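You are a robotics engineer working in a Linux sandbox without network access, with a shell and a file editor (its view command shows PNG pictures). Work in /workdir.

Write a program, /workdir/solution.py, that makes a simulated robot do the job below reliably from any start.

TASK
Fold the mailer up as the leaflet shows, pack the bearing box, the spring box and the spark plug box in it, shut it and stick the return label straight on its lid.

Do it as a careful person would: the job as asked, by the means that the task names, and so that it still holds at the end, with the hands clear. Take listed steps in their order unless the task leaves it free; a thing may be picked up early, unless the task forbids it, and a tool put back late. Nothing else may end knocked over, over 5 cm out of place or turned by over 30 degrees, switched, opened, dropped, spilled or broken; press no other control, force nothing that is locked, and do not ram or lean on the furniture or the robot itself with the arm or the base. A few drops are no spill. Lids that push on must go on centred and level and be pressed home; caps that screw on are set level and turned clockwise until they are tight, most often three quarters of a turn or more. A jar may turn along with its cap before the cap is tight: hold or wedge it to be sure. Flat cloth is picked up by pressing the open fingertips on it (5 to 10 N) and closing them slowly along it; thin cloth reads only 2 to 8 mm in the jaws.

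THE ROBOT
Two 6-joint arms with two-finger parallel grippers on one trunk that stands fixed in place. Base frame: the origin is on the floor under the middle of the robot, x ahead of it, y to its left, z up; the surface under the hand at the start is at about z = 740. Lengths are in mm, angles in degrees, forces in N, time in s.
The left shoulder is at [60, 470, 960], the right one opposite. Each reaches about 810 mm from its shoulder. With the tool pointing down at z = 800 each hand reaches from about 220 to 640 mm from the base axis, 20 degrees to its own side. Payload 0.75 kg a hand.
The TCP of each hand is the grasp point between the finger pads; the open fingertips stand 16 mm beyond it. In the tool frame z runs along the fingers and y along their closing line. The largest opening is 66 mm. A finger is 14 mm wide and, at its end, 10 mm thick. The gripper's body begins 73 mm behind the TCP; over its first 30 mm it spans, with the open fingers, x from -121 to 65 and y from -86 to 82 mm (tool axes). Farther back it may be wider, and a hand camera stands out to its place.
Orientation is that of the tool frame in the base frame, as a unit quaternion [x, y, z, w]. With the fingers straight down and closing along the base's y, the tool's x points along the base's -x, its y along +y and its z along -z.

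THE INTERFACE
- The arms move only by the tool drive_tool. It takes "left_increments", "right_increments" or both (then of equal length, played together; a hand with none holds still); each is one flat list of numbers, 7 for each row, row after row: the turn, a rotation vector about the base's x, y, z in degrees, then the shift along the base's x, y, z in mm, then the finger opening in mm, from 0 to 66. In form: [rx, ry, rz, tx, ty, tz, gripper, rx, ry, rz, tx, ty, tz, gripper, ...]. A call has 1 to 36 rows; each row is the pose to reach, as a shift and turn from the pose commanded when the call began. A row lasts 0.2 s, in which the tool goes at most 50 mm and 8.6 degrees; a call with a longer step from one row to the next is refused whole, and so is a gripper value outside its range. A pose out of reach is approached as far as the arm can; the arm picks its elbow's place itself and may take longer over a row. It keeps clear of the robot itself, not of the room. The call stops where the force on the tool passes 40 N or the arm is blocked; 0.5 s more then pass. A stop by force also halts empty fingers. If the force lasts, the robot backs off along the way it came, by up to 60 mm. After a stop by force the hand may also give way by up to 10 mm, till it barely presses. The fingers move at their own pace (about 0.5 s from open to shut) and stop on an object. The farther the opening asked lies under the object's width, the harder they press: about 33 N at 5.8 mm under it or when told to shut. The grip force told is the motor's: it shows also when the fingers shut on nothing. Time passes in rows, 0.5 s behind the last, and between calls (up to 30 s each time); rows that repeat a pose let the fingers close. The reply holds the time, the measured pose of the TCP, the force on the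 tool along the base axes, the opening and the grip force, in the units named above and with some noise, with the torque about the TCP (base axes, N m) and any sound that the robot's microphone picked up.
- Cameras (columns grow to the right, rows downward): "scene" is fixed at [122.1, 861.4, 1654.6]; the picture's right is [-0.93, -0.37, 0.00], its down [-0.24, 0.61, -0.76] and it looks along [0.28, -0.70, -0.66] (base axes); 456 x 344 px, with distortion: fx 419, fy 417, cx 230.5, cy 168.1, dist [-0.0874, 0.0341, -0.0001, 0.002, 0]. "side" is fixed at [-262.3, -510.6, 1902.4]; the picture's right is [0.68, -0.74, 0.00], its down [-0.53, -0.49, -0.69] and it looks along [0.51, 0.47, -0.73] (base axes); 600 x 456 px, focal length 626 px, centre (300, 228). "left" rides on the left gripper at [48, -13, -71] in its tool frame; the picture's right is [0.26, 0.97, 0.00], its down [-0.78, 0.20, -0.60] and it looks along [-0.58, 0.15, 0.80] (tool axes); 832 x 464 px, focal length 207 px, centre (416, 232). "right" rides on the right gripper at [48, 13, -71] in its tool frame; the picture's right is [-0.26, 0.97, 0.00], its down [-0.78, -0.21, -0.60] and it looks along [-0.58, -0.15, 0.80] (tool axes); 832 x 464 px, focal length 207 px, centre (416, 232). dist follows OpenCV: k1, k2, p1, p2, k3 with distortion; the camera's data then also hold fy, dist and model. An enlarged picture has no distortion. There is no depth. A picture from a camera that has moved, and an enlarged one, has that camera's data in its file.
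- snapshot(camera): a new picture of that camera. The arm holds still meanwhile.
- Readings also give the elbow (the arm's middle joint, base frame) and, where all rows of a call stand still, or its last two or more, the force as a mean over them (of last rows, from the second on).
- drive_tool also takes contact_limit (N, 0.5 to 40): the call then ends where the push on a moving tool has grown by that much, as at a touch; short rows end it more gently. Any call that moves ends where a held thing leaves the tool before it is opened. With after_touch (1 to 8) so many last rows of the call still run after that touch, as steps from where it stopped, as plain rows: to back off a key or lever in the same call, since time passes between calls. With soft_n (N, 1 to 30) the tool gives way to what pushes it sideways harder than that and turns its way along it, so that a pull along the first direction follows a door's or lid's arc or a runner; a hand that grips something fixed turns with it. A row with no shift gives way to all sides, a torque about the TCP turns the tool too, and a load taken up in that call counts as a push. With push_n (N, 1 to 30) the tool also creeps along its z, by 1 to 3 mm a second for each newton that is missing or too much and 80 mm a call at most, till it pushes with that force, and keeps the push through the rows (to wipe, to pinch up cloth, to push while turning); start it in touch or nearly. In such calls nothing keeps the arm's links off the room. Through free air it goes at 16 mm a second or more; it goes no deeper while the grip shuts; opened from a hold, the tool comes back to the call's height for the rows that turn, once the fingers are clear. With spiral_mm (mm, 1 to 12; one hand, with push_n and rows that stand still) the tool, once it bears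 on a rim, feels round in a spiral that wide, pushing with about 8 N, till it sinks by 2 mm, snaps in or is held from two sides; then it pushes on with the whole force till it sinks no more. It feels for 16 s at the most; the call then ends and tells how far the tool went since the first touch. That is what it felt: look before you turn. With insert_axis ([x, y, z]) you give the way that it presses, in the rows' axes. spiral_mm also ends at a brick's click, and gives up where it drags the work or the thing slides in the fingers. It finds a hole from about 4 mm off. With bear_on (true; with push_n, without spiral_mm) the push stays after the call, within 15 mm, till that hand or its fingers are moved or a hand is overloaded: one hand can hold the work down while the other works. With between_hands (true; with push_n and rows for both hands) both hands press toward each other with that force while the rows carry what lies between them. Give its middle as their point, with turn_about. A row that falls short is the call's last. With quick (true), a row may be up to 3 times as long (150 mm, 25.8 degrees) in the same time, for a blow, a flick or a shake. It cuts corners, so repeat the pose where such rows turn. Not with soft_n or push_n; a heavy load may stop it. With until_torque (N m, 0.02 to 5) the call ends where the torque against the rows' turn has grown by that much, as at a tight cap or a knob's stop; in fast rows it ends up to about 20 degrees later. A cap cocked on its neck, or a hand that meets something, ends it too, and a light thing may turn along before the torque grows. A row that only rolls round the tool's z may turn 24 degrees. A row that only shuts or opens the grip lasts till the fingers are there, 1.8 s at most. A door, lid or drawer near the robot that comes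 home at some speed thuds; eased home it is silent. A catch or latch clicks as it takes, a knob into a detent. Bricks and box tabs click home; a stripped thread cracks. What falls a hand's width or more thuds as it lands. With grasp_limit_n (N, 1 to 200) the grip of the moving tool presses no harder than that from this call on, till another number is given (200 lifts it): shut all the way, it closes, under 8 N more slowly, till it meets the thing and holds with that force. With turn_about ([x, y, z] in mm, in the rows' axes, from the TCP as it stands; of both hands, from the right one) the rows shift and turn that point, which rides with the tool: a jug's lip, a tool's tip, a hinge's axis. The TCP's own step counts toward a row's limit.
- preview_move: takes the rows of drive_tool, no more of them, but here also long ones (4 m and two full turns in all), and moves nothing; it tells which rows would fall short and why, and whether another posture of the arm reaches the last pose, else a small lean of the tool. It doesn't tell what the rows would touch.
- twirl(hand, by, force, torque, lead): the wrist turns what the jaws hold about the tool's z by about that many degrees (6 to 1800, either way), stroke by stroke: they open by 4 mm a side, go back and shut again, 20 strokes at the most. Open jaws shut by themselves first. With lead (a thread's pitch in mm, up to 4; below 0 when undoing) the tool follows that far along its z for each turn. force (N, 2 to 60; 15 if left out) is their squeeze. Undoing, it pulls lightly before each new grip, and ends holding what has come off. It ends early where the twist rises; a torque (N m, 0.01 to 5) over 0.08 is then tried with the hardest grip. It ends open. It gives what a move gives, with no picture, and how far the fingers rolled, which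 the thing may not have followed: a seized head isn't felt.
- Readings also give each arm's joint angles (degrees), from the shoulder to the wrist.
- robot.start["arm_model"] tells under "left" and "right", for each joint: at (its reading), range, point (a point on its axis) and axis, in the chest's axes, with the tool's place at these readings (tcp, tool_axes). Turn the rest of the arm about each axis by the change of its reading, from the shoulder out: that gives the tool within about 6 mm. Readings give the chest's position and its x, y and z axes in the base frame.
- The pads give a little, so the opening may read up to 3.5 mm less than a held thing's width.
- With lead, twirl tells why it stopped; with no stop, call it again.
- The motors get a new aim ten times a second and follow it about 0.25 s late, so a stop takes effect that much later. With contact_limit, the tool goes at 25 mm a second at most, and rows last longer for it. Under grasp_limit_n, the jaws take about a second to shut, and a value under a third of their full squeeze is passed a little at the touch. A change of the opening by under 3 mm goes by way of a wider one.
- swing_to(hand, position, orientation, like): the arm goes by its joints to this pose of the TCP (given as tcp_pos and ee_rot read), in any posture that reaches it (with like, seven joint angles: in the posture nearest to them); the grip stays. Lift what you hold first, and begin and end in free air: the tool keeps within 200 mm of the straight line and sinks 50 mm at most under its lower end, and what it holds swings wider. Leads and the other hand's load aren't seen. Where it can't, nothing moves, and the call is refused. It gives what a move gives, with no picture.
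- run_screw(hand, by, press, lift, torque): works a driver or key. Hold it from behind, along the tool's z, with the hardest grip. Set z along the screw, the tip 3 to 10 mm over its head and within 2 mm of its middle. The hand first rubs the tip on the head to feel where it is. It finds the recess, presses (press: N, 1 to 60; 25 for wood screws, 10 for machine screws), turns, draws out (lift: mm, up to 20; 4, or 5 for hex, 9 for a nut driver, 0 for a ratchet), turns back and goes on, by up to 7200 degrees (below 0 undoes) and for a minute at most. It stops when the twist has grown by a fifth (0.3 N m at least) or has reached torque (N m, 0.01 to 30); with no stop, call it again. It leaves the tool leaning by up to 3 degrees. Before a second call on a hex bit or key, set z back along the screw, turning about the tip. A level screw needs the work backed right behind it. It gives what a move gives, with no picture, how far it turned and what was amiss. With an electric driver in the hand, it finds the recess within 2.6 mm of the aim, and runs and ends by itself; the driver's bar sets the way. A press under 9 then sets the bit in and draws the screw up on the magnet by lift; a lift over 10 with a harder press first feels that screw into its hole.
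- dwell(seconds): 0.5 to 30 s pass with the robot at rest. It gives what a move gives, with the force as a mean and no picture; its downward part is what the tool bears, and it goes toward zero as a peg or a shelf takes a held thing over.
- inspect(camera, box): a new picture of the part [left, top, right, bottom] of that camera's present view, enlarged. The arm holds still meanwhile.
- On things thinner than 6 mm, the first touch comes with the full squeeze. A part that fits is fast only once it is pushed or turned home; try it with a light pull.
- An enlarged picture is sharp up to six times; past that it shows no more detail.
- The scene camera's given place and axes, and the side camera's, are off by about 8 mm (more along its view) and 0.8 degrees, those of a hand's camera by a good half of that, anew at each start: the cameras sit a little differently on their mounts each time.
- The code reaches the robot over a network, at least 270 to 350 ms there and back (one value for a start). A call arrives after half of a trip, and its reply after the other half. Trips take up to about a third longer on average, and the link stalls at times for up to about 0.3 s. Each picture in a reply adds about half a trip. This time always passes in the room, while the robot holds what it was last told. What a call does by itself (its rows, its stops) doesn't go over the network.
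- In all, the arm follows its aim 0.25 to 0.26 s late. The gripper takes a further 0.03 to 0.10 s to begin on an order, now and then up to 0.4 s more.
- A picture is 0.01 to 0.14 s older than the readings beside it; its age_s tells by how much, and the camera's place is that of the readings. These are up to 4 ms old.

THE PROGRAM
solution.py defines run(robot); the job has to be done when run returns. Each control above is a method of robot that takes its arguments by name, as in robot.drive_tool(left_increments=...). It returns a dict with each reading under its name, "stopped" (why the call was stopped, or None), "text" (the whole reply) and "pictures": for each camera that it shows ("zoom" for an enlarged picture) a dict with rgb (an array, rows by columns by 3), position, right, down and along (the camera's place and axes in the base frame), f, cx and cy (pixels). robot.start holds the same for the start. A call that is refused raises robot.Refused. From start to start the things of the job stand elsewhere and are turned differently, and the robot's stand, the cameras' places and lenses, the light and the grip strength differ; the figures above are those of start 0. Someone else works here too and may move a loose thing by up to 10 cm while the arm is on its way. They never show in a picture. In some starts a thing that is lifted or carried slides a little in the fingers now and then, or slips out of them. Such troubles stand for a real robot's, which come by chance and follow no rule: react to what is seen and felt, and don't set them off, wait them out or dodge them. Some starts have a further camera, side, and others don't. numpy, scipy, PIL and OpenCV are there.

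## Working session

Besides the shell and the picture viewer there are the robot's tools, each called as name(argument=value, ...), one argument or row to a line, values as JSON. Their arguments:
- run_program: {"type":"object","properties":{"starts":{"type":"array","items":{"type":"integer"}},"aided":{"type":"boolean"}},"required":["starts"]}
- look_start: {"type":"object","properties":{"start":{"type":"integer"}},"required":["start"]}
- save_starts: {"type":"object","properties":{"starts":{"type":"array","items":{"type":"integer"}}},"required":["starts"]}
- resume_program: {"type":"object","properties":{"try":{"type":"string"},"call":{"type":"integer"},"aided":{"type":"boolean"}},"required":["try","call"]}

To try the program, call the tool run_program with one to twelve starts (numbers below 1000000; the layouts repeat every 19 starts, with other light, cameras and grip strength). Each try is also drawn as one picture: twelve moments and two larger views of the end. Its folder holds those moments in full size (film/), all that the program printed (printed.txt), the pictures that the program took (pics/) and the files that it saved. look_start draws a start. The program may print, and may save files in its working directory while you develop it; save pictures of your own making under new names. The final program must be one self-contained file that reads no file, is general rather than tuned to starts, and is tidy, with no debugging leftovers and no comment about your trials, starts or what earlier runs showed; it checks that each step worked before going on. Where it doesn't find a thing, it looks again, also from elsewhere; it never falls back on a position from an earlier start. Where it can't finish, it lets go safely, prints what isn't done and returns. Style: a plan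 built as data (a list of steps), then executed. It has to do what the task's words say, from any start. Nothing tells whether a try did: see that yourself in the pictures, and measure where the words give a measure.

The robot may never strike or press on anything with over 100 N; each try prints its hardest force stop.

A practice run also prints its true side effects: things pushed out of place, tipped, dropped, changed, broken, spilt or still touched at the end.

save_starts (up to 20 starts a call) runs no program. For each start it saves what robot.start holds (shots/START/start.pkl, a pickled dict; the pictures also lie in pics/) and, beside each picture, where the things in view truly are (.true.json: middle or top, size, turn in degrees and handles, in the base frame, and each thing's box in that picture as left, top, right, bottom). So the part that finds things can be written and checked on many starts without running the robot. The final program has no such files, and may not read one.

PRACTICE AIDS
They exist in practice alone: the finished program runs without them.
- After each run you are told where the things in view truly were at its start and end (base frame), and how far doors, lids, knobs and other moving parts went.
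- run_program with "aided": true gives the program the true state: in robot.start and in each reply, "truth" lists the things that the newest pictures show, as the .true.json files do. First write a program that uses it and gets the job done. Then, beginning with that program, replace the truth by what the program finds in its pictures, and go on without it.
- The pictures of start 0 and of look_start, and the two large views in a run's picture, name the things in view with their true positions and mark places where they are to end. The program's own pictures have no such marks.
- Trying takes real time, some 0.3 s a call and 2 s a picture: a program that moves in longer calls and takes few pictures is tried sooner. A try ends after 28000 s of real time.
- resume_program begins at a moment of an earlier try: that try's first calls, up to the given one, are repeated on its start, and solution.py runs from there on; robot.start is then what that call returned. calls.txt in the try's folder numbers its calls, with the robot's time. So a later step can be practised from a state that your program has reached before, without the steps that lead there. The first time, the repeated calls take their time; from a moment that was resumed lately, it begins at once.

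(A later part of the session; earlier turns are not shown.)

```bash
cd /workdir; cat s/d_fold.py
```

```text
# ---------------------------------------------------------------- folding

PRESS = 26.0
FLAP_ROOM = block((-265, 265), (-62, 74), [20])
EAR_ROOM = np.vstack([block((-288, 288), (-60, 105), [20]), block((-264, 264), (-135, 150), [20])])
DRAG_SPOTS = [(name.format(hand), (s * x, y), bonus) for hand, s in SIDE.items() for name, x, y, bonus in (
    ('{} inner', 203, 0, 25), ('{} inner', 200, 38, 0), ('{} outer', 135, 30, 0), ('{} wing', 118, 183, 0),
    ('{} front ear', 126, -84, 0), ('front', 45, -88, 0), ('tuck', 45, 258, 0))]


def along(a, points):
    """Linear interpolation in a table of {angle: value}."""
    return vec([np.interp(a, list(points), column) for column in np.array([vec(v) for v in points.values()]).T])


class Flap:
    """A flap on a level hinge, as the flank of the shut fingers lifts it by its edge.

    panel: where the edge is; hinge: a point on the hinge; way: where the flap points when flat;
    reach: from there to the edge; stiff: the force that bends it; tilt: {angle: the hand's lean};
    camera: the side that the camera is on.
    """

    def __init__(self, panel, hinge, way, reach, stiff, tilt, camera):
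        self.panel, self.hinge, self.way, self.reach = panel, vec(*hinge, CARD / 2), way, reach
        self.stiff, self.tilt, self.camera = stiff, tilt, camera

    def angle(self, angles):
        """How far round the hinge the edge has come."""
        R, t = fold_up(angles)[self.panel]
        edge = R @ (self.hinge + self.way * self.reach) + t - self.hinge
        return np.degrees(np.arctan2(edge[2], edge @ self.way))

    def key(self, a, depth=0, gap=0, rise=0, squeeze=0, bend=0, down=0, rows=2, swing=False):
        """The edge lies `depth` up the flank; once the flap leans over, the fingertip bears on its face."""
        out, round_ = self.way * cosd(a) + Z * sind(a), Z * cosd(a) - self.way * sind(a)
        R = aim(lean(*along(a, self.tilt)), self.camera)
        flank = -np.sign(R[:, 1] @ self.way)
        over = (R[:, 1] * flank * FLANK - R[:, 2]) @ round_ < 0
        r, depth = (self.reach - depth, 0) if over else (self.reach, depth)
        return Key(self.hinge + out * r - round_ * CARD / 2 + self.way * gap + Z * rise, R, 0,
                   (round_ * bend - out * squeeze) * self.stiff - Z * down, rows,
                   (0, flank * (FINGER + FLANK * depth), -depth), swing)


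LID_FLAP = Flap('left wing', (-113, 56.5), Y, 158, 1.8, {0: (-4, -8), 25: (-13, 0), 50: (-20, 12), 80: (-26, 14)}, -X + Y * 0.3)
FRONT_FLAP = Flap('front', (88, -56.5), -Y, 63, 4.5, {0: (0, 10), 34: (3, 8), 60: (9, 5), 100: (18, -5)}, X)
FRONT_WALL = Flap('front', (45, -56.5), -Y, 63, 4.5,
                  {45: (-10, 3), 75: (-15, 0), 100: (-15, -11), 125: (-15, -24), 151: (-20, -32)}, -X)
SIDE_FLAP = {hand: Flap(f'{hand} inner', (s * 169.7, -2), s * X, 63.3, 2.5, {0: (-s * 9, 0), 52: (-s * 7, 0)}, Y)
             for hand, s in SIDE.items()}


class Holding(Watching):
    """One hand keeps the mailer in place while the other works. A hold is (hand, the way to hold, its details)."""

    def press(self, hand, spot, tilt, camera):
        """Press the blank to the table at this spot."""
        body, p = lean(*tilt), vec(*spot, CARD + 1.5)
        R = aim(body, camera)
        return [Key((SIDE[hand] * 190, -25, 110), R, 0, swing=True), Key(p + body * 80 + Z * 8), Key(p + Z * 8),
                Key(p, rows=2), Key(p, push=-Z * PRESS, rows=3)]

    def clamp(self, hand, x=42, tilt=36):
        """Take the front wall in the jaws and press the tray to the table with it."""
        s = SIDE[hand]
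        body = lean(s * tilt, 0)
        p, R = vec(s * x, -56.5, 45), aim(body, -s * X)
        return [Key((s * 190, -100, 150), R, 44, swing=True), Key(p + body * 70 - Y * 44), Key(p + body * 50 - Y * 4),
                Key(p - Y * 4), Key(p, grip=0, rows=5), Key(rows=2), Key(push=-Z * 15, rows=3)]

    def steady(self, hand):
        """Press on top of a side wall, clear of the lid and its wing."""
        s = SIDE[hand]
        p, R = vec(s * 103, 0, 67.5), aim(lean(s * 38, 0), -s * X)
        return [Key(p + (s * 90, -20, 80), R, 0, swing=True), Key(p + (s * 8, 0, 25)), Key(p + Z * 3, rows=3),
                Key(p, push=(-s * 4, 0, -24), rows=4)]

    def let_go(self):
        if not self.held:
            return
        (hand, how, *_), self.held = self.held, None
        s, (p, R) = SIDE[hand], self.where(hand)
        if how == 'clamp':
            keys = [Key(rows=3), Key(grip=24, rows=3), Key(p - R[:, 2] * 50, rows=4), Key(p - R[:, 2] * 70 - Y * 44),
                    Key((s * 190, -100, 150))]
        else:
            keys = [Key(rows=2), Key(p + Z * 12, rows=2), Key(p + Z * 12 - R[:, 2] * 80), Key((s * 190, -25, 140))]
        self.go(**{hand: keys})

    def secure(self, hold):
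        """Have the mailer held this way or not at all, and know where it is."""
        if hold != self.held:
            self.let_go()
        if not self.fresh:
            self.look()
        if hold != self.held:
            (hand, how, *details), before = hold, self.mailer
            self.held = hold
            self.go(**{hand: getattr(self, how)(hand, *details)})
            self.look()
            if np.linalg.norm(self.mailer.origin - before.origin) > 10 or abs(wrap(self.mailer.yaw - before.yaw)) > 6:
                raise Failed('the mailer has moved')
            if how == 'clamp' and self.m.opening(hand) > 8:
                raise Failed('the front wall is not between the jaws')

    def both(self, hand, keys, inward=0):
        """Play these keys while the holding hand takes up their sideways push."""
        press = Z * self.m.arms[OTHER[hand]].push[2] + inward
        self.go(**{hand: keys, OTHER[hand]: [Key(push=press - k.push * (0.8, 0.8, 0), rows=k.rows) for k in keys]})


class Sliding(Holding):
    """Moving the blank over the table."""

    def station(self, stage):
        """Where the mailer is to lie at a stage of the work: within reach, and clear of the leaflet and the feeder."""
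        x, y, yaw = (355, 50, -69) if stage in ('back', 'front') else (370, 20, -92)
        while stage == 'back' and x > 280 and self.leaflet.into(Frame(x, y, yaw).out(PANELS['tuck'][3]))[:, 1].max() > -18:
            x -= 5
        needed, feeder = filled([EAR_ROOM if stage == 'ears' else FLAP_ROOM]), [self.label.out(part) for part in FEEDER]
        while y < 130 and distance(Frame(x, y, yaw).out(needed), feeder) < 8:
            y += 5
        return Frame(x, y, yaw)

    def glide(self, goal, part, steps):
        """The blank's places on this part of the way to the goal, as it turns about its middle."""
        a, b, spin = self.mailer.moved(y=50), goal.moved(y=50), wrap(goal.yaw - self.mailer.yaw)
        return [Frame(*(a.origin + (b.origin - a.origin) * t)[:2], a.yaw + spin * t).moved(y=-50)
                for t in np.linspace(0, part, steps)]

    def drag_spot(self, hand, places):
        """The path of the flat spot farthest to this hand's side that it can follow along these places, and its axes."""
        placed, out = fold_up(self.angles), -SIDE[hand]
        paths = [(np.array([place.out((*spot, CARD + 3.5)) for place in places]), bonus) for name, spot, bonus in DRAG_SPOTS
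                 if (placed[name][0] @ (*spot, 0) + placed[name][1])[2] < 4]
        for path, _ in sorted(paths, key=lambda option: -min(out * option[0][:, 1]) - option[1])[:6]:
            marks = [path[0] + Z * 90, path[0], path[len(path) // 2], path[-1], path[-1] + Z * 90]
            for tilt, camera in (((0, 25), -X), ((0, 25), X), ((-22, 0), -out * Y), ((-18, 0), out * Y),
                                 ((14, 20), -X), ((-6, 3), -X)):
                R = aim(lean(tilt[0], out * tilt[1]), camera)
                if (all(self.room(hand, p, R) > 6 for p in marks)
                        and self.m.can(hand, WORLD, [Key(marks[0], R, swing=True), *map(Key, marks)])):
                    return path, R
        return None

    def drag(self, goal):
        """Slide the blank under two fingertips, as far toward the goal as they can take it in one go."""
        spin, shift = abs(wrap(goal.yaw - self.mailer.yaw)), np.linalg.norm(goal.origin - self.mailer.origin)
        for part in min(1.15, 60 / (spin + 1)) * 0.8 ** np.arange(10):
            places = self.glide(goal, part, int(part * np.hypot(shift / 4.5, spin / 1.3)) + 3)
            left, right = (self.drag_spot(hand, places) for hand in HANDS)
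            if left and right and min(left[0][:, 1] - right[0][:, 1]) > 215:
                break
        else:
            raise Failed('no two spots of the blank are in reach')
        keys = {}
        for hand, (path, R) in zip(HANDS, (left, right)):
            pulls = [Key(b, push=unit(b - a + 1e-6) * 11 - Z * 20, rows=1) for a, b in zip(path, path[1:])]
            keys[hand] = [Key(path[0] + Z * 90, R, 0, swing=True), Key(path[0] + Z * 10, rows=4), Key(path[0], rows=2),
                          Key(path[0], push=-Z * 20, rows=3), *pulls, Key(push=pulls[-1].push, rows=2), Key(rows=3),
                          Key(path[-1] + Z * 90)]
        self.go(WORLD, **keys)
        self.mailer = self.glide(goal, part * 0.85, 2)[-1]

    def slide(self, stage):
        goal = self.station(stage)
        for _ in range(12):
            miss = goal.origin - self.mailer.origin
            if abs(miss[0]) < 8 and abs(miss[1]) < 10 and abs(wrap(goal.yaw - self.mailer.yaw)) < 3.5:
                return
            self.drag(goal)
            self.look()
        raise Failed('the blank does not slide into place')


class Folding(Sliding):
    """Making a tray of the blank."""

    def nick(self, hand, flap, squeeze, angle):
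        """Slide the fingertip along the table up to the edge and lift it by friction, so that it stays a little up."""
        self.go(**{hand: [flap.key(0, gap=8, rise=90, rows=None, swing=True), flap.key(0, gap=8, rise=8, rows=None),
                          flap.key(0, gap=6, rise=2), flap.key(0, gap=5, down=3)]})
        self.both(hand, [flap.key(0, squeeze=squeeze / 2, down=3, rows=3), flap.key(0, squeeze=squeeze, down=2, rows=2),
                         flap.key(0, squeeze=squeeze)]
                  + [flap.key(a, squeeze=squeeze, bend=min(a / 14, 1)) for a in angle * vec(0.08, 0.18, 0.32, 0.5, 0.75, 1)]
                  + [flap.key(angle * 0.7, squeeze=squeeze * 0.7, bend=0.6), flap.key(angle * 0.45, squeeze=0.5),
                     flap.key(angle * 0.45, gap=12), flap.key(angle * 0.45, gap=15, rise=50, rows=3)])

    def reach_behind(self, hand, flap, depth):
        """Bring the fingertip down behind the raised edge; tells the flap's angle."""
        rest = flap.angle(self.angles)
        self.go(**{hand: [flap.key(rest, depth, gap=14, rise=60, rows=None, swing=True), flap.key(rest, depth, gap=12, rows=None)]})
        return rest

    def ease(self, hand, flap, start, end, depth):
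        """Let the flap come back to rest against the finger, and leave it."""
        self.both(hand, [flap.key(a, depth, rows=1) for a in np.linspace(start, end, int((start - end) / 9) + 2)[1:]]
                  + [flap.key(end, depth, gap=12), flap.key(end, depth, gap=15, rise=depth + 35)])

    def lift(self, hand, flap, angle, depth, squeeze, seconds):
        """Bend a nicked flap on to this angle and keep it there a while."""
        depth = min(depth, flap.reach * sind(flap.angle(self.angles)) - 1.5)
        start = self.reach_behind(hand, flap, depth)
        self.both(hand, [flap.key(start, depth, squeeze=squeeze / 2, rows=3)]
                  + [flap.key(a, depth, squeeze=squeeze * np.interp(a, (35, 75), (1, 0)), bend=min((a - start) / 25, 1))
                     for a in np.linspace(start, angle, int((angle - start) / 11) + 2)[1:]])
        self.m.wait(seconds)
        self.ease(hand, flap, angle, angle * 0.42, depth)

    def bear(self, panel, angles, spot, R, gap=0, force=2, rows=2, beside=()):
        """The shut fingers bear on the outer face of a panel, or of those beside it, with their tips at this spot."""
        placed = fold_up(angles)
        Rf, tf = placed[panel]
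        p, normal = Rf @ vec(*spot, 0) + tf, Rf[:, 2]
        off = stand_off(p, R, np.vstack([FACES[name] @ placed[name][0].T + placed[name][1] for name in (panel, *beside)]), -normal)
        return Key(p - normal * (off + gap), R, 0, normal * (0 if gap else force), rows)

    def set_back_wall(self):
        """Bend the back wall far over, so that it springs back to upright."""
        def key(a, bend=1, **how):
            x, y, bent, force, *tilt = along(a, {90: (-114, 198, 8, 2, -32, 22), 105: (-104, 176, 7, 2.5, -40, 24),
                                                 120: (-88, 148, 5, 3, -44, 26), 134: (-72, 112, 0, 5, -38, 24),
                                                 140: (-70, 109, 0, 5.5, -34, 20), 144: (-70, 109, 0, 10, -33, 19)})
            return self.bear('back', {'back': a, 'lid': bent * bend}, (x, y), aim(lean(*tilt), LID_FLAP.camera),
                             force=force, beside=['lid', 'left wing'], **how)
        rest = min(self.reach_behind('left', LID_FLAP, 13), 80)
        self.both('left', [LID_FLAP.key(a, 13, squeeze=np.interp(a, (35, 75), (1, 0)), bend=(a - rest) / (85 - rest))
                           for a in np.linspace(rest, 85, 7)] + [key(a) for a in (92, 100, 107, 114, 120, 125, 130, 134, 140, 144)])
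        self.m.wait(15)
        end = key(82, 0, gap=12)
        self.go(left=[key(a, 0, gap=1, rows=1) for a in np.linspace(142, 88, 11)] + [end, Key(end.p + (-90, 0, 30))])

    def set_front_wall(self):
        rest = self.reach_behind('left', FRONT_WALL, 10)
        self.both('left', [FRONT_WALL.key(a, 10, bend=np.interp(a, (rest, 100, 140, 151), (0.1, 1, 1, 1.7)),
                                          squeeze=np.interp(a, (40, 80), (0.5, 0))) for a in np.linspace(rest, 151, 12)])
        self.m.wait(15)
        self.ease('left', FRONT_WALL, 151, 80, 10)

    def push_over(self, hand, key, start, angle):
        """Push a small flap from its angle far over, keep it there and let it come back to square."""
        out, first, last = X * SIDE[hand], key(start, gap=10), key(80, gap=12)
        self.go(**{hand: [Key(first.p + out * 50 + Z * 80, first.R, 0, swing=True), Key(first.p + out * 8 + Z * 22), first]
                   + [key(a) for a in np.linspace(start, angle, 12)]})
        self.m.wait(15)
        self.go(**{hand: [key(a, gap=2, rows=1) for a in np.linspace(angle, 85, 8)] + [last, Key(last.p + out * 25 + Z * 22), Key(last.p + out * 60 + Z * 70)]})

    def fold_ear(self, hand, wall):
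        s, w, ear = SIDE[hand], 1 if wall == 'back' else -1, f'{hand} {wall} ear'
        poses = {'front': {0: (-1, 47, 50), 80: (-12, 48, 3), 155: (0, 43, 21)},
                 'back': {0: (0, 42, -60), 80: (-20, 42, 6), 155: (-21, 37, -3)}}[wall]

        def key(a, **how):
            return self.bear(ear, {**self.angles, ear: a}, (s * (138 - w * 4), w * 74), slant(*along(a, poses), s), **how)
        self.push_over(hand, key, self.angles[ear], 155)

    def nudge_back_wall(self, hand):
        """Folding the ears has pushed the back wall out: stand it up again."""
        s = SIDE[hand]

        def key(a, **how):
            return self.bear(f'{hand} wing', {'back': a, 'lid': 3}, (s * 122, 178), slant(9, 20, 5, s), force=1, **how)
        start, end = key(min(66, self.angles['back'] - 4), gap=8), key(82, gap=8, rows=4)
        self.go(**{hand: [Key(start.p + (s * 90, 0, 30), start.R, 0, swing=True), start] + [key(a) for a in (72, 80, 88, 93, 93)]
                   + [end, Key(end.p + (s * 90, 0, 30))]})

    def side_key(self, hand, outer, top, inner, reach, tilt, grip=0, force=0, squeeze=0, gap=0, rows=2):
        """The inner finger bears on the inner wall, its tip `reach` from that wall's hinge."""
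        s, total = SIDE[hand], outer + top + inner
        Rf, tf = fold_up({f'{hand} outer': outer, f'{hand} top': top, f'{hand} inner': inner})[f'{hand} inner']
        R = turn(Y * s * tilt) @ aim(lean(0, -12), Y)
        depth = 60 - reach if total + tilt < 105 else 0
        flank = (FINGER + FLANK * depth) * np.interp(total + tilt, (170, 190), (1, 0))
        p = Rf @ vec(s * (173.1 + reach + depth), -4, 0) + tf + X * s * gap
        return Key(p, R, grip, Rf[:, 2] * force - Rf[:, 0] * s * squeeze, rows,
                   (0, -s * np.sign(R[0, 1]) * (grip / 2 + flank), -depth))

    def side_path(self, hand, table):
        return [self.side_key(hand, *row) for (a, _), (b, n) in zip(table, table[1:])
                for row in np.linspace(a, b, n + 1)[1:]]

    def roll_side(self, hand):
        """Raise the side flap by its edge, roll it over the ears and pinch it till its tabs lock."""
        s, (outer, top, inner) = SIDE[hand], (self.angles[f'{hand} {name}'] for name in ('outer', 'top', 'inner'))
        start = self.side_key(hand, outer, top, inner, 50, 4, gap=12, rows=None)
        self.go(**{hand: [Key(start.p + Z * 80, start.R, 0, at=start.at, swing=True), start]})
        path = [((outer, top, inner, 50, 4, 0, 0, 0), 0), ((outer, top, inner, 50, 4, 0, 0, 6), 2), ((0, 18, 26, 50, 6, 0, 2, 5), 4),
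                ((12, 20, 26, 50, 10, 0, 2, 3), 3), ((45, 22, 24, 49, 16, 0, 2, 1), 4), ((86, 26, 24, 36, 18, 56, 3, 0), 6),
                ((91, 50, 26, 38, 18, 56, 4, 0), 3), ((91, 80, 28, 42, 12, 56, 3.5, 0), 3), ((90, 90, 48, 45, 4, 44, 3.5, 0), 3),
                ((90, 88, 70, 45, -2, 30, 4, 0), 3)]
        self.both(hand, self.side_path(hand, path[:6]))
        self.go(**{hand: self.side_path(hand, path[5:])})

        def key(tilt, grip, rows=3):
            return Key((s * 100, -5, 36), turn(Y * s * tilt) @ aim(lean(0, -12), Y), grip, rows=rows, at=(0, 0, -14))
        self.go(**{hand: [key(2, 15), key(5, 0), key(5, 0, 1), key(-9, 0, 5), key(-9, 0, 2), key(-3, 9), key(0, 13), key(0, 30)]})
        self.seat_side(hand)

    def seat_side(self, hand):
        """Press on the fold till the tabs are home."""
        s = SIDE[hand]
        p, R = vec(s * 99, -6, 67.5), aim(lean(0, -12), Y)
        self.go(**{hand: [Key(p + (s, 0, 22), R), Key(p + Z * 15, grip=0, rows=4), Key(p + Z * 3, rows=3), Key(p, push=-Z * 28, rows=6),
                          Key(push=-Z * 28, rows=6), Key(p + Z * 2, rows=3), Key(p + (s * 20, 0, 50))]})
```

```bash
cd /workdir; cat s/e_pack.py s/f_label.py s/g_job.py s/x_dev.py; cat w/mk.py
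```

```text
# ---------------------------------------------------------------- packing and shutting

SLOTS = {'bearing box': (-41, 7, 0), 'spring box': (45, -7, 0), 'spark plug box': (4, 0, 7)}
PACKING_LEAN = [(-16, 0)]
ANY_LEAN = list(itertools.product((-44, -30, -16, 0, 16, 30), (0, -9, 9, -17, 17)))


def grip_point(name):
    return Z * (BOXES[name][2] - 12)


def grip_opening(name):
    return min(66, BOXES[name][1] + 26)


class Packing(Folding):
    """The left hand moves the boxes. A grip is the tool's axes in the box's frame, whose x runs along the box."""

    def other_boxes(self, name):
        return [place.out(box_body(other)) for other, place in self.boxes.items() if other != name]

    def grip_room(self, name, place, grip):
        """How much room the left arm has to come down on a box that lies at this place."""
        p, R = place.out(grip_point(name)), place.R @ grip
        marks = [p - R[:, 2] * 100, p]
        if not self.m.can('left', WORLD, [Key(marks[0], R, swing=True, rows=1), *map(Key, marks)]):
            return -1
        return min(self.room('left', mark, R, grip_opening(name), self.other_boxes(name)) for mark in marks[:2])

    def best_grip(self, name, place, leans):
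        """The grip with the most room, and that room."""
        length, width, _ = BOXES[name]
        options = [(turn(Z * a) @ aim(lean(*tilt), X), abs(tilt[0]) / 20 + abs(tilt[1]) / 2.5)
                   for a in range(0, 360, 90 if length == width else 180) for tilt in leans]
        rated = [(grip, self.grip_room(name, place, grip), cost) for grip, cost in options]
        return max(rated, key=lambda option: min(option[1], 18) - option[2] + option[1] / 100)[:2]

    def seek(self, name):
        """Look for a box all over the table."""
        self.find_box(name, self.overview() + self.shoot_from(left=(480, 330, 330, 0, (560, 260)), right=FAR_EYES[0]))

    def pick(self, name, leans):
        """Lift a box; tells the grip."""
        p, opening = grip_point(name), grip_opening(name)
        for _ in range(4):
            place = self.boxes[name]
            grip, room = self.best_grip(name, place, leans)
            if room < 2:
                raise Failed(f'the {name} is out of reach')
            self.go(place, left=[Key(p - grip[:, 2] * 100, grip, 66, swing=True)])
            try:
                seen = self.find_box(name, self.shoot('left'))
            except Failed:
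                self.seek(name)
                continue
            period = 90 if name == 'bearing box' else 180
            found = place.moved(*place.into(self.boxes[name].origin)[:2], wrap(self.boxes[name].yaw - place.yaw, period))
            if seen > 0.6 and np.linalg.norm(found.origin - place.origin) < 15 and abs(found.yaw - place.yaw) < 10:
                break
        else:
            raise Failed(f'the {name} is not clearly seen')
        self.go(found, left=[Key(p - grip[:, 2] * 30, grip, opening), Key(p, rows=3), Key(p, grip=0, rows=4), Key(rows=2)])
        self.check_grip(name)
        self.go(found, True, left=[Key(p + Z * 20, rows=2), Key(p - grip[:, 2] * 70 + Z * 20)])
        self.check_grip(name)
        return grip

    def check_grip(self, name):
        if not -6 < self.m.opening('left') - BOXES[name][1] < 4:
            raise Failed(f'the {name} is not between the jaws')

    def sweep(self):
        """Convex bodies round all places that the blank and the hands at work on it will pass."""
        blank = np.vstack(OUTLINES)
        parts = [place.out(blank) for place in [*self.glide(self.station('back'), 1, 9), self.station('ears')]]
        parts += [self.station(stage).out(np.vstack([blank, room])) for stage, room in (('front', FLAP_ROOM), ('tray', EAR_ROOM))]
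        return [np.vstack([corners - Z * 80, corners + Z * 80]) for corners in parts]

    def well_placed(self, name, place, zone, room=5):
        return ((not zone or distance(place.out(filled([box_body(name)])), zone) > 15 + room)
                and self.best_grip(name, place, PACKING_LEAN)[1] > room)

    def set_aside(self, name, zone=()):
        """Unless a box lies clear of the zone and can be gripped for packing, move it to the nearest place where it does."""
        if self.well_placed(name, self.boxes[name], zone):
            return
        grip, p = self.pick(name, ANY_LEAN), grip_point(name)
        start, others = self.boxes[name], self.other_boxes(name)

        def cost(place):
            return np.linalg.norm(place.origin - start.origin) - 5 * min(distance(place.out(box_body(name)), others), 60)
        for place in sorted((Frame(*p) for p in itertools.product(range(320, 590, 25), range(360, 461, 25), range(0, 360, 45))), key=cost):
            if (self.leaflet.into(place.out(box_body(name)))[:, 1].min() > -430 and self.grip_room(name, place, grip) > 7
                    and self.well_placed(name, place, zone, 10)):
                break
        else:
            raise Failed(f'there is no room for the {name}')
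        self.go(place, True, left=[Key(p - grip[:, 2] * 70 + Z * 20, grip, swing=True), Key(p + Z * 20), Key(p + Z, rows=3)])
        self.check_grip(name)
        self.go(place, left=[Key(grip=grip_opening(name), rows=3), Key(rows=1), Key(p - grip[:, 2] * 30), Key(p - grip[:, 2] * 100, grip=66)])
        self.find_box(name, self.shoot('left'))

    def make_room(self, name):
        self.set_aside(name, self.sweep())

    def pack(self, name):
        self.set_aside(name)
        self.pick(name, PACKING_LEAN)
        (x, tilt, drop), width = SLOTS[name], BOXES[name][1]
        R = turn(Y * tilt) @ turn(Z * 90) @ aim(lean(*PACKING_LEAN[0]), X)
        p, above = vec(x, 4, CARD + drop + abs(sind(tilt)) * width / 2) + grip_point(name), vec(x / 2, -4, 105)
        self.go(None, True, left=[Key((-300, -50, 130), R, swing=True), Key(above)])
        self.check_grip(name)
        self.go(None, True, left=[Key(p + (-x / 10, 0, 25)), Key(p, rows=4)])
        self.go(left=[Key(rows=1), Key(grip=width + 7, rows=3), Key(rows=1), Key(p + (-x / 8, 0, 30), rows=3), Key(above), Key(grip=66, rows=3)])
        self.find_box(name, self.shoot('left'))
        self.go(left=[Key((-250, -40, 130))])
        if (abs(self.mailer.into(self.boxes[name].origin)[:2]) > (80, 40)).any():
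            raise Failed(f'the {name} is not in the tray')


class Shutting(Packing):
    """The lid goes down with its wings and its tuck inside."""

    def fold_wing(self, hand):
        s, wing = SIDE[hand], f'{hand} wing'
        poses = {0: (1, 27, -4), 80: (-15, 42, -5), 156: (-25, 36, -15)}

        def key(a, gap=0, **how):
            flex = 0 if gap else 6 * cosd(a) * min(a / 15, 1)
            return self.bear(wing, {**self.angles, 'lid': self.angles['lid'] + flex, wing: a}, (s * 132, 176),
                             slant(*along(a, poses), s), gap, force=3, **how)
        self.push_over(hand, key, self.angles[wing], 146)

    def crease_tuck(self):
        """Slip the jaws over the tuck and turn them about its hinge."""
        def key(a, grip, back=0, rows=2, swing=False):
            Rf, tf = fold_up({**self.angles, 'tuck': a})['tuck']
            body = Rf @ polar(122 - a * 0.15)
            return Key(Rf @ vec(22, 240, CARD / 2) + tf + body * back, aim(body, -X), grip, rows=rows, swing=swing)
        rest = self.angles['tuck']
        self.go(left=[key(rest, 44, 75, None, True), key(rest, 44, rows=5), key(rest, 7, rows=3)]
                + [key(a, 7) for a in np.linspace(rest, 94, 11)])
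        self.m.wait(6)
        self.go(left=[key(a, 7, rows=1) for a in np.linspace(88, 52, 8)] + [key(52, 30, rows=3), key(52, 30, 75, 4)])

    def tuck_key(self, lid, tuck, reach, force, tilt, grip, side=0, gap=0, rows=2):
        """The front fingertip bears on the tuck, `reach` from its hinge; the other one stands over the lid."""
        back = np.interp(tuck, (75, 95), (91, 84.5))
        Rf, tf = fold_up({'back': back, 'lid': lid + 90 - back, 'tuck': tuck})['tuck']
        R, normal = aim(lean(side, tilt), -X), Rf[:, 2]
        front = -np.sign(R[1, 1])
        edge = vec(5 * np.tanh(8 * normal @ R[:, 0]), front * (grip / 2 + 7 * np.clip(front * 8 * normal @ R[:, 1], 0, 1)), 0)
        return Key(Rf @ vec(np.interp(lid, (0, 50), (20, 42)), 229.5 + reach, -gap) + tf, R, grip, normal * force, rows, edge)

    def lid_key(self, lid, tilt, grip, force=1, drag=0, gap=0, rows=2):
        """The rear fingertip bears on the lid."""
        Rf, tf = fold_up({'back': 86, 'lid': lid + 4})['lid']
        R = aim(lean(-22, tilt), -X)
        return Key(Rf @ vec(42, 204, -gap) + tf, R, grip, Rf[:, 2] * force + Rf[:, 1] * drag, rows, (0, np.sign(R[1, 1]) * grip / 2, 0))

    def shut(self):
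        """With the jaws astride the corner of lid and tuck, bring the tuck down behind the front wall; press the lid home."""
        lid, tuck = self.angles['back'] + self.angles['lid'] - 90, self.angles['tuck']
        start = self.tuck_key(lid, tuck, 35, 0, 5, 66, -28, gap=15, rows=None)
        self.go(left=[Key(start.p + (0, -25, 45), start.R, 66, at=start.at, swing=True), start])
        path = [(lid, tuck, 35, 0, 5, 66, -28), (13, 64, 35, 2.5, 0, 66, -26), (30, 74, 34, 3.5, -12, 66, -24),
                (45, 90, 33, 5, -24, 48, -22), (55, 107, 33, 6, -30, 37, -22), (69, 103, 32, 4.5, -28, 37, -22)]
        self.both('left', [self.tuck_key(*row) for a, b in zip(path, path[1:]) for row in np.linspace(a, b, 4)[1:]], -4 * X)
        self.both('left', [self.lid_key(71, -12, 44, rows=3), self.lid_key(74, -5, 66, rows=3)]
                  + [self.lid_key(a, -5, 66, 3) for a in (79, 84, 89)] + [self.lid_key(91, -5, 66, 12, 5, rows=4)], -4 * X)
        self.m.wait(15)
        self.both('left', [self.lid_key(90, -5, 66, 0, gap=gap) for gap in (0, 10, 60)], -4 * X)


# ---------------------------------------------------------------- the label

LID_TOP = 65.0


class Labelling(Shutting):
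    """Poses on the label are in its frame: y from the free end, which is gripped, toward the end on the feeder."""

    def label_key(self, shift=(0, 0, 0), grip=0, back=0, **how):
        askew, camera = self.label_grip
        body = polar(askew - 90, 21)
        return Key(vec(min(askew * 0.4, 16), -27, 0) + shift + body * back, aim(body, polar(askew) * camera), grip, **how)

    def label_spot(self):
        return self.mailer.moved(20, z=LID_TOP)

    def label_room(self, grip):
        """How much room the right arm has to peel and lay the label with this grip."""
        self.label_grip, room = grip, [15]
        keys = [self.label_key(Z * 30, back=60), self.label_key(), self.label_key(Z * 90)]
        for place in self.label, self.label_spot().moved(z=10):
            p, R = place.out(keys[0].p), place.R @ keys[0].R
            room += [max((self.m.arms['right'].ease(place, keys, q) for q in postures('right', p - R[:, 2] * TIP, R)), default=-1)]
            room += [distance(place.out(key.p) + gripper_points(26) @ R.T, [PLATFORM]) - 10 for key in keys]
        return min(room) - abs(grip[0] - 30) / 20 - (grip[1] > 0)

    def peel_label(self):
        self.find_label(self.shoot_from(right=(400, 330, 420, 180, (480, 250))))
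        self.label_grip = max(itertools.product(range(0, 76, 5), (-1, 1)), key=self.label_room)
        key = self.label_key
        self.go(self.label, right=[key((0, 0, 30), 66, 60, swing=True)])
        self.shoot('right')
        self.go(self.label, right=[key((0, 0, 0), 26, 30), key((0, -3, 0), 26, rows=4), key(rows=5), key(rows=2)])
        self.go(self.label, True, right=[key((0, 0, 8), rows=3), key((0, 3, 25), rows=5), key((0, 8, 50), rows=6), key((0, 5, 90), rows=6)])
        self.shoot('right')

    def lay_label(self):
        key, spot = self.label_key, self.label_spot()
        self.go(spot, True, right=[key((0, 0, 90), swing=True), key((0, 3, 28))])
        self.shoot('left', 'right')
        self.go(spot, True, left=[Key((-60, 10, 60), aim(lean(-30, 0), -X), 0, swing=True)], right=[key((0, 1, 12), rows=6)])
        self.go(spot, left=[Key((0, 22, 20)), Key((0, 22, 2), rows=3), Key(push=-Z * 8, rows=3)])
        self.go(spot, right=[key((0, 1, 16), 10, rows=3), key((0, 1, 16), 10, 10, rows=5), key((0, 1, 8), 10, 32, rows=6)])
        self.go(spot, right=[key((0, 0, 80), 10, 40)], left=[Key(rows=2), Key((0, 22, 15)), Key((-60, 10, 60))])

    def stick_label(self):
        self.peel_label()
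        self.lay_label()

    def press_label(self):
        """Dab the label down all over."""
        R, keys = aim(lean(-15, 0), -X), []
        for y, x in itertools.product((26, 0, -26), (0, -22, 22)):
            keys += [Key((x, y, 12), R), Key((x, y, 2), rows=2), Key(push=-Z * 7, rows=2), Key(push=-Z * 7, rows=1), Key((x, y, 12), rows=2)]
        self.go(self.label_spot(), left=[Key((0, 26, 60), R, 0, swing=True), *keys, Key((-30, 0, 70))])


# ---------------------------------------------------------------- the plan

class Step:
    """what: in words; action, details: the method and its arguments; hold: how the mailer is held meanwhile;
    goal: {hinge: (least, most)}, the angles that show it is done; also: further hinges that it bends.
    """

    def __init__(self, what, action, *details, hold=None, goal=None, also=()):
        self.what, self.action, self.details, self.hold = what, action, details, hold
        self.goal, self.hinges = goal or {}, (*(goal or ()), *also)


def ear_steps(hand):
    return [Step(f'fold the {hand} {wall} ear in', Job.fold_ear, hand, wall, hold=(OTHER[hand], 'clamp'),
                 goal={f'{hand} {wall} ear': (76, 180)}, also=[wall]) for wall in ('front', 'back')]


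def side_steps(hand):
    hold, (outer, top, inner) = (OTHER[hand], 'clamp'), (f'{hand} {name}' for name in ('outer', 'top', 'inner'))
    return [Step('stand the back wall upright', Job.nudge_back_wall, hand, hold=hold, goal={'back': (82, 180)}),
            Step(f'lift the {hand} side flap', Job.nick, hand, SIDE_FLAP[hand], 4, 52, hold=hold, goal={inner: (6, 180)}, also=[top]),
            Step(f'roll the {hand} side over and lock it', Job.roll_side, hand, hold=hold,
                 goal={outer: (82, 98), top: (60, 120), inner: (60, 120)})]


def make_plan():
    by_right, by_left = ('right', 'press', (0, -6), (14, 0), (-1, 0, 0)), ('left', 'press', (15, 15), (-16, 4), (1, 0, 0))
    by_flap, by_wall = ('right', 'press', (214, 0), (9, 0), (-1, 0, 0)), ('right', 'steady')
    return [
        *(Step(f'move the {name} out of the way', Job.make_room, name) for name in BOXES),
        Step('lay the blank square', Job.slide, 'back'),
        Step('lift the lid end', Job.nick, 'left', LID_FLAP, 3.8, 40, hold=by_right, goal={'back': (3, 180)}),
        Step('raise the back wall', Job.lift, 'left', LID_FLAP, 66, 12, 2.2, 12, hold=by_right, goal={'back': (26, 180)}, also=['lid']),
        Step('turn the blank', Job.slide, 'front'),
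        Step('lift the front edge', Job.nick, 'right', FRONT_FLAP, 2.7, 34, hold=by_left, goal={'front': (6, 180)}),
        Step('raise the front wall', Job.lift, 'right', FRONT_FLAP, 100, 9, 2.5, 0.5, hold=by_left, goal={'front': (32, 180)}),
        Step('fold the back wall up', Job.set_back_wall, hold=by_flap, goal={'back': (72, 180)}, also=['lid']),
        Step('fold the front wall up', Job.set_front_wall, hold=by_flap, goal={'front': (74, 180)}),
        Step('lay the tray square', Job.slide, 'ears'),
        *ear_steps('right'),
        Step('bring the tray to the middle', Job.slide, 'tray'),
        *ear_steps('left'), *side_steps('left'), *side_steps('right'),
        *(Step(f'pack the {name}', Job.pack, name) for name in BOXES),
        Step('fold the right wing in', Job.fold_wing, 'right', hold=('left', 'clamp', 32, 12), goal={'right wing': (78, 180)}, also=['lid']),
        Step('fold the left wing in', Job.fold_wing, 'left', hold=('right', 'clamp', 28, 8), goal={'left wing': (78, 180)}, also=['lid']),
        Step('crease the tuck', Job.crease_tuck, hold=by_wall, goal={'tuck': (32, 180)}, also=['lid']),
        Step('shut the lid', Job.shut, hold=by_wall, goal={'lid': (84, 180)}, also=['tuck']),
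        Step('stick the label on', Job.stick_label),
        Step('press the label down', Job.press_label),
    ]


class Job(Labelling):
    """Carries out the steps: each is checked, and tried again if it has not worked."""

    TRIES = 4

    def reached(self, step):
        return all(least <= self.angles[hinge] <= most for hinge, (least, most) in step.goal.items())

    def withdraw(self, hand):
        """Back a hand away from whatever it touches."""
        p, R = self.m.arms[hand].tips()
        grip = min(66, max(self.m.opening(hand), 0) + 12)
        for way in (-R[:, 2] * 80 + Z * 10, Z * 80, -R[:, 2] * 30):
            try:
                return self.go(WORLD, **{hand: [Key(grip=grip, rows=3), Key(p + way, rows=6)]})
            except Failed:
                pass

    def recover(self, hinges):
        for hand in self.free_hands():
            if self.m.arms[hand].tips()[0][2] < TABLE + 230:
                self.withdraw(hand)
        self.let_go()
        self.look(hinges)

    def perform(self, step):
        trouble = None
        for self.tries in range(self.TRIES):
            try:
                if trouble:
                    self.recover(step.hinges)
                trouble = None
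                if step.goal and self.reached(step):
                    return
                self.secure(step.hold)
                step.action(self, *step.details)
                if step.goal:
                    self.look(step.hinges)
                if self.reached(step):
                    return
            except (Failed, self.m.robot.Refused) as why:
                trouble = why
                print(f'{step.what}: {why}')
        raise Failed(trouble or 'it does not stay')

# ---- dev harness
import pickle, sys, os, glob
np.set_printoptions(precision=1, suppress=True, linewidth=200)
TN={'front wall':'front','back wall':'back','lid':'lid','tuck flap':'tuck'}
for _h in HANDS: TN.update({f'{_h} {a}':f'{_h} {b}' for a,b in (('outer wall','outer'),('wall top','top'),('inner wall','inner'),('front ear','front ear'),('back ear','back ear'),('lid wing','wing'))})
def true_angles(T): return {TN[t['name'][7:]]:t['now'] for t in T if 'now' in t and t['name'][7:] in TN}
def short(A): return ' '.join(f"{''.join(w[0] for w in n.split()) if ' ' in n else n}={a:.0f}" for n,a in A.items() if abs(a)>=1.5)
def true_pose(T,angles):
    m=T.get('mailer'); src,dst=([(0,0)],[m['centre'][:2]]) if m else ([],[]); pl=fold_up(angles)
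    for t in T.values():
        n=TN.get(t['name'][7:])
        if n and n.split()[-1] in('outer','inner','top','front','back','lid'):
            R,tt=pl[n]; o=PANELS[n][3]; c=(o.min(0)+o.max(0))/2
            if n.endswith('inner'): c[0]=np.sign(c[0])*204.3
            src.append((R@c+tt)[:2]); dst.append(t['centre'][:2])
    if len(src)<3: return None
    a,b=np.array(src)@[1,1j],np.array(dst)@[1,1j]; z=((b-b.mean())*np.conj(a-a.mean())).sum(); z/=abs(z); o=b.mean()-z*a.mean()
    return Frame(o.real,o.imag,np.degrees(np.angle(z)))
def f3(F): return np.r_[F.origin[:2],F.yaw]
def log(*a):
    with open('log.txt','a') as f: print(*a,file=f)
class Spy:
    "the robot, recording"
    def __init__(s,r): s.r=r; s.Refused=r.Refused; s.start=r.start; s.T={}; s.new={}; s.n=0; s.pics=[]; os.makedirs('v',exist_ok=True)
    def __getattr__(s,n):
        def f(**k):
            r=getattr(s.r,n)(**k)
            if n in('snapshot','inspect'):
                T={t['name']:t for t in r.get('truth',[])}; s.T.update(T); s.new.update(T); p=dict(r['pictures'][k['camera'] if n=='snapshot' else 'zoom']); p['png']=cv2.imencode('.png',p.pop('rgb')[:,:,::-1])[1]
                pickle.dump(dict(pic=p,hand=k['camera'],truth=T,reply=s.last,step=s.job.i,errors=s.job.errors),open(f'v/{s.n:03d}.pkl','wb')); s.pics.append(s.n); s.n+=1
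            else:
                s.last={a:b for a,b in r.items() if a not in('pictures','arm_model','truth')}
                x=[l for l in r['text'].split('\n') if l and not l.startswith(('left_','right_','chest','time','stops so')) and 'joints allow' not in l and 'of its own' not in l]
                if x: log(f"      t{r['time']:.0f}",*x)
            return r
        return f
KEEP=('errors','mailer','label','leaflet','angles','boxes','held','bias','label_grip','A')
class DevJob(Job):
    i=-1; bias=None; label_grip=None; A={}
    def go(s,frame=None,carrying=False,**keys):
        try: Job.go(s,frame,carrying,**keys)
        finally:
            F=frame or s.mailer
            if s.i>=0: log(f"        t{s.m.reply['time']:.0f}",*[f"{h[0]}{F.into(s.m.measured(h)[0]).round().astype(int).tolist()} e{(F.R.T@(s.m.measured(h)[0]-s.m.arms[h].tips()[0])).round().astype(int).tolist()}".replace(', ',',')+(f" g{s.m.opening(h):.0f}" if s.m.opening(h)>1 else '') for h in keys])
    def shoot(s,*h): s.m.robot.new={}; s.m.robot.pics=[]; return Job.shoot(s,*h)
    def true(s):
        T=s.m.robot.new; s.A={**s.angles,**s.A,**true_angles(T.values())}; P=true_pose(T,s.A)
        if P and s.bias is None: s.bias=f3(s.mailer)-f3(P); s.bias[2]=wrap(s.bias[2])
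        return P and Frame(*(f3(P)+s.bias))
    def track(s,hinges):
        before=(f3(s.mailer),dict(s.angles)); P=s.true(); m=s.m.robot.new.get('mailer',{})
        try:
            if TRUTH: s.mailer,s.angles=P or s.mailer,dict(s.A)
            else: Job.track(s,hinges)
        finally:
            with open('looks.pkl','ab') as f: pickle.dump(dict(step=s.i,pics=s.m.robot.pics,hinges=hinges,before=before,pose=P and f3(P),angles=dict(s.A),got=(f3(s.mailer),dict(s.angles)),held=s.held,tilt=m.get('tilt')),f)
            log(f"    look{s.m.robot.pics}",f3(s.mailer),short(s.angles),f"TILT {m['tilt']}" if m.get('tilt') else '',*([] if TRUTH or not P else ['ERR',f3(s.mailer)-f3(P),short({n:s.angles[n]-a for n,a in s.A.items() if abs(s.angles[n]-a)>4})]))
    def find_box(s,name,views):
        r=Job.find_box(s,name,views); t=s.m.robot.new.get(name); F=s.boxes[name]
        log('    box',s.m.robot.pics[-2:],name,f3(F),round(r,2),*([(F.origin[:2]-t['centre'][:2]).round(),round(wrap(F.yaw-t['yaw'],90)),'z',t['foot_top_z'],'tilt',t['tilt']] if t else [])); return r
def run(robot):
    sp=Spy(robot); j=sp.job=DevJob(Motion(sp)); plan=make_plan()
    if FROM<0:
        for h in HANDS: j.m.settle(h)
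        j.survey(); j.true(); log('survey',j.bias,j.errors,f3(j.leaflet),f3(j.label))
    else:
        S=pickle.load(open(f'/workdir/runs/{RESUME}/state{FROM}.pkl','rb')); sp.last=S['last']
        for k,v in S['job'].items(): setattr(j,k,Frame(*v[1:]) if type(v)==tuple and v[0]=='F' else v)
        j.boxes={n:Frame(*v) for n,v in j.boxes.items()}
        for h in HANDS: j.m.arms[h].__dict__.update(S['arms'][h])
    for j.i,st in list(enumerate(plan))[max(FROM,0):TO]:
        d={k:getattr(j,k) for k in KEEP}; d['boxes']={n:f3(F) for n,F in d['boxes'].items()}
        pickle.dump(dict(time=j.m.reply['time'],last=sp.last,job={k:('F',*f3(v),v.origin[2]) if isinstance(v,Frame) else v for k,v in d.items()},arms={h:a.__dict__ for h,a in j.m.arms.items()}),open(f'state{j.i}.pkl','wb'))
        log(f"== {j.i} t{j.m.reply['time']:.0f}",st.what)
        try: j.perform(st)
        except Failed as e: print('FAILED',j.i,st.what,e,'|',short(j.angles)); log('FAILED',e); break
        if j.tries: print(j.i,st.what,'tries',j.tries+1)
    else:
        j.let_go(); j.look(); print('END',short(j.angles))
    for cam in ('side','scene'):
        if cam in robot.start['pictures'] or FROM>=0:
            try: sp.snapshot(camera=cam)
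            except robot.Refused: pass
import sys,pickle,glob,os
# usage: mk.py FROM TO TRUTH [run_start]   (FROM -1: from the start)
fr,to,tr=map(int,sys.argv[1:4]); head=f'FROM,TO,TRUTH={fr},{to},{tr}\n'
if len(sys.argv)>4:
    d='/workdir/runs/'+sys.argv[4]; t=pickle.load(open(f'{d}/state{fr}.pkl','rb'))['time']
    c=min([(abs(float(l.split()[1])-t),int(l.split()[0])) for l in open(d+'/calls.txt') if l[0].isdigit()])[1]
    head+=f'RESUME={os.path.basename(d)!r}\n'; print('resume',os.path.basename(d),c)
parts=sorted(glob.glob('/workdir/s/[a-w]_*.py'))+['/workdir/s/x_dev.py']
open('/workdir/solution.py','w').write(head+''.join(open(p).read() for p in parts))
```

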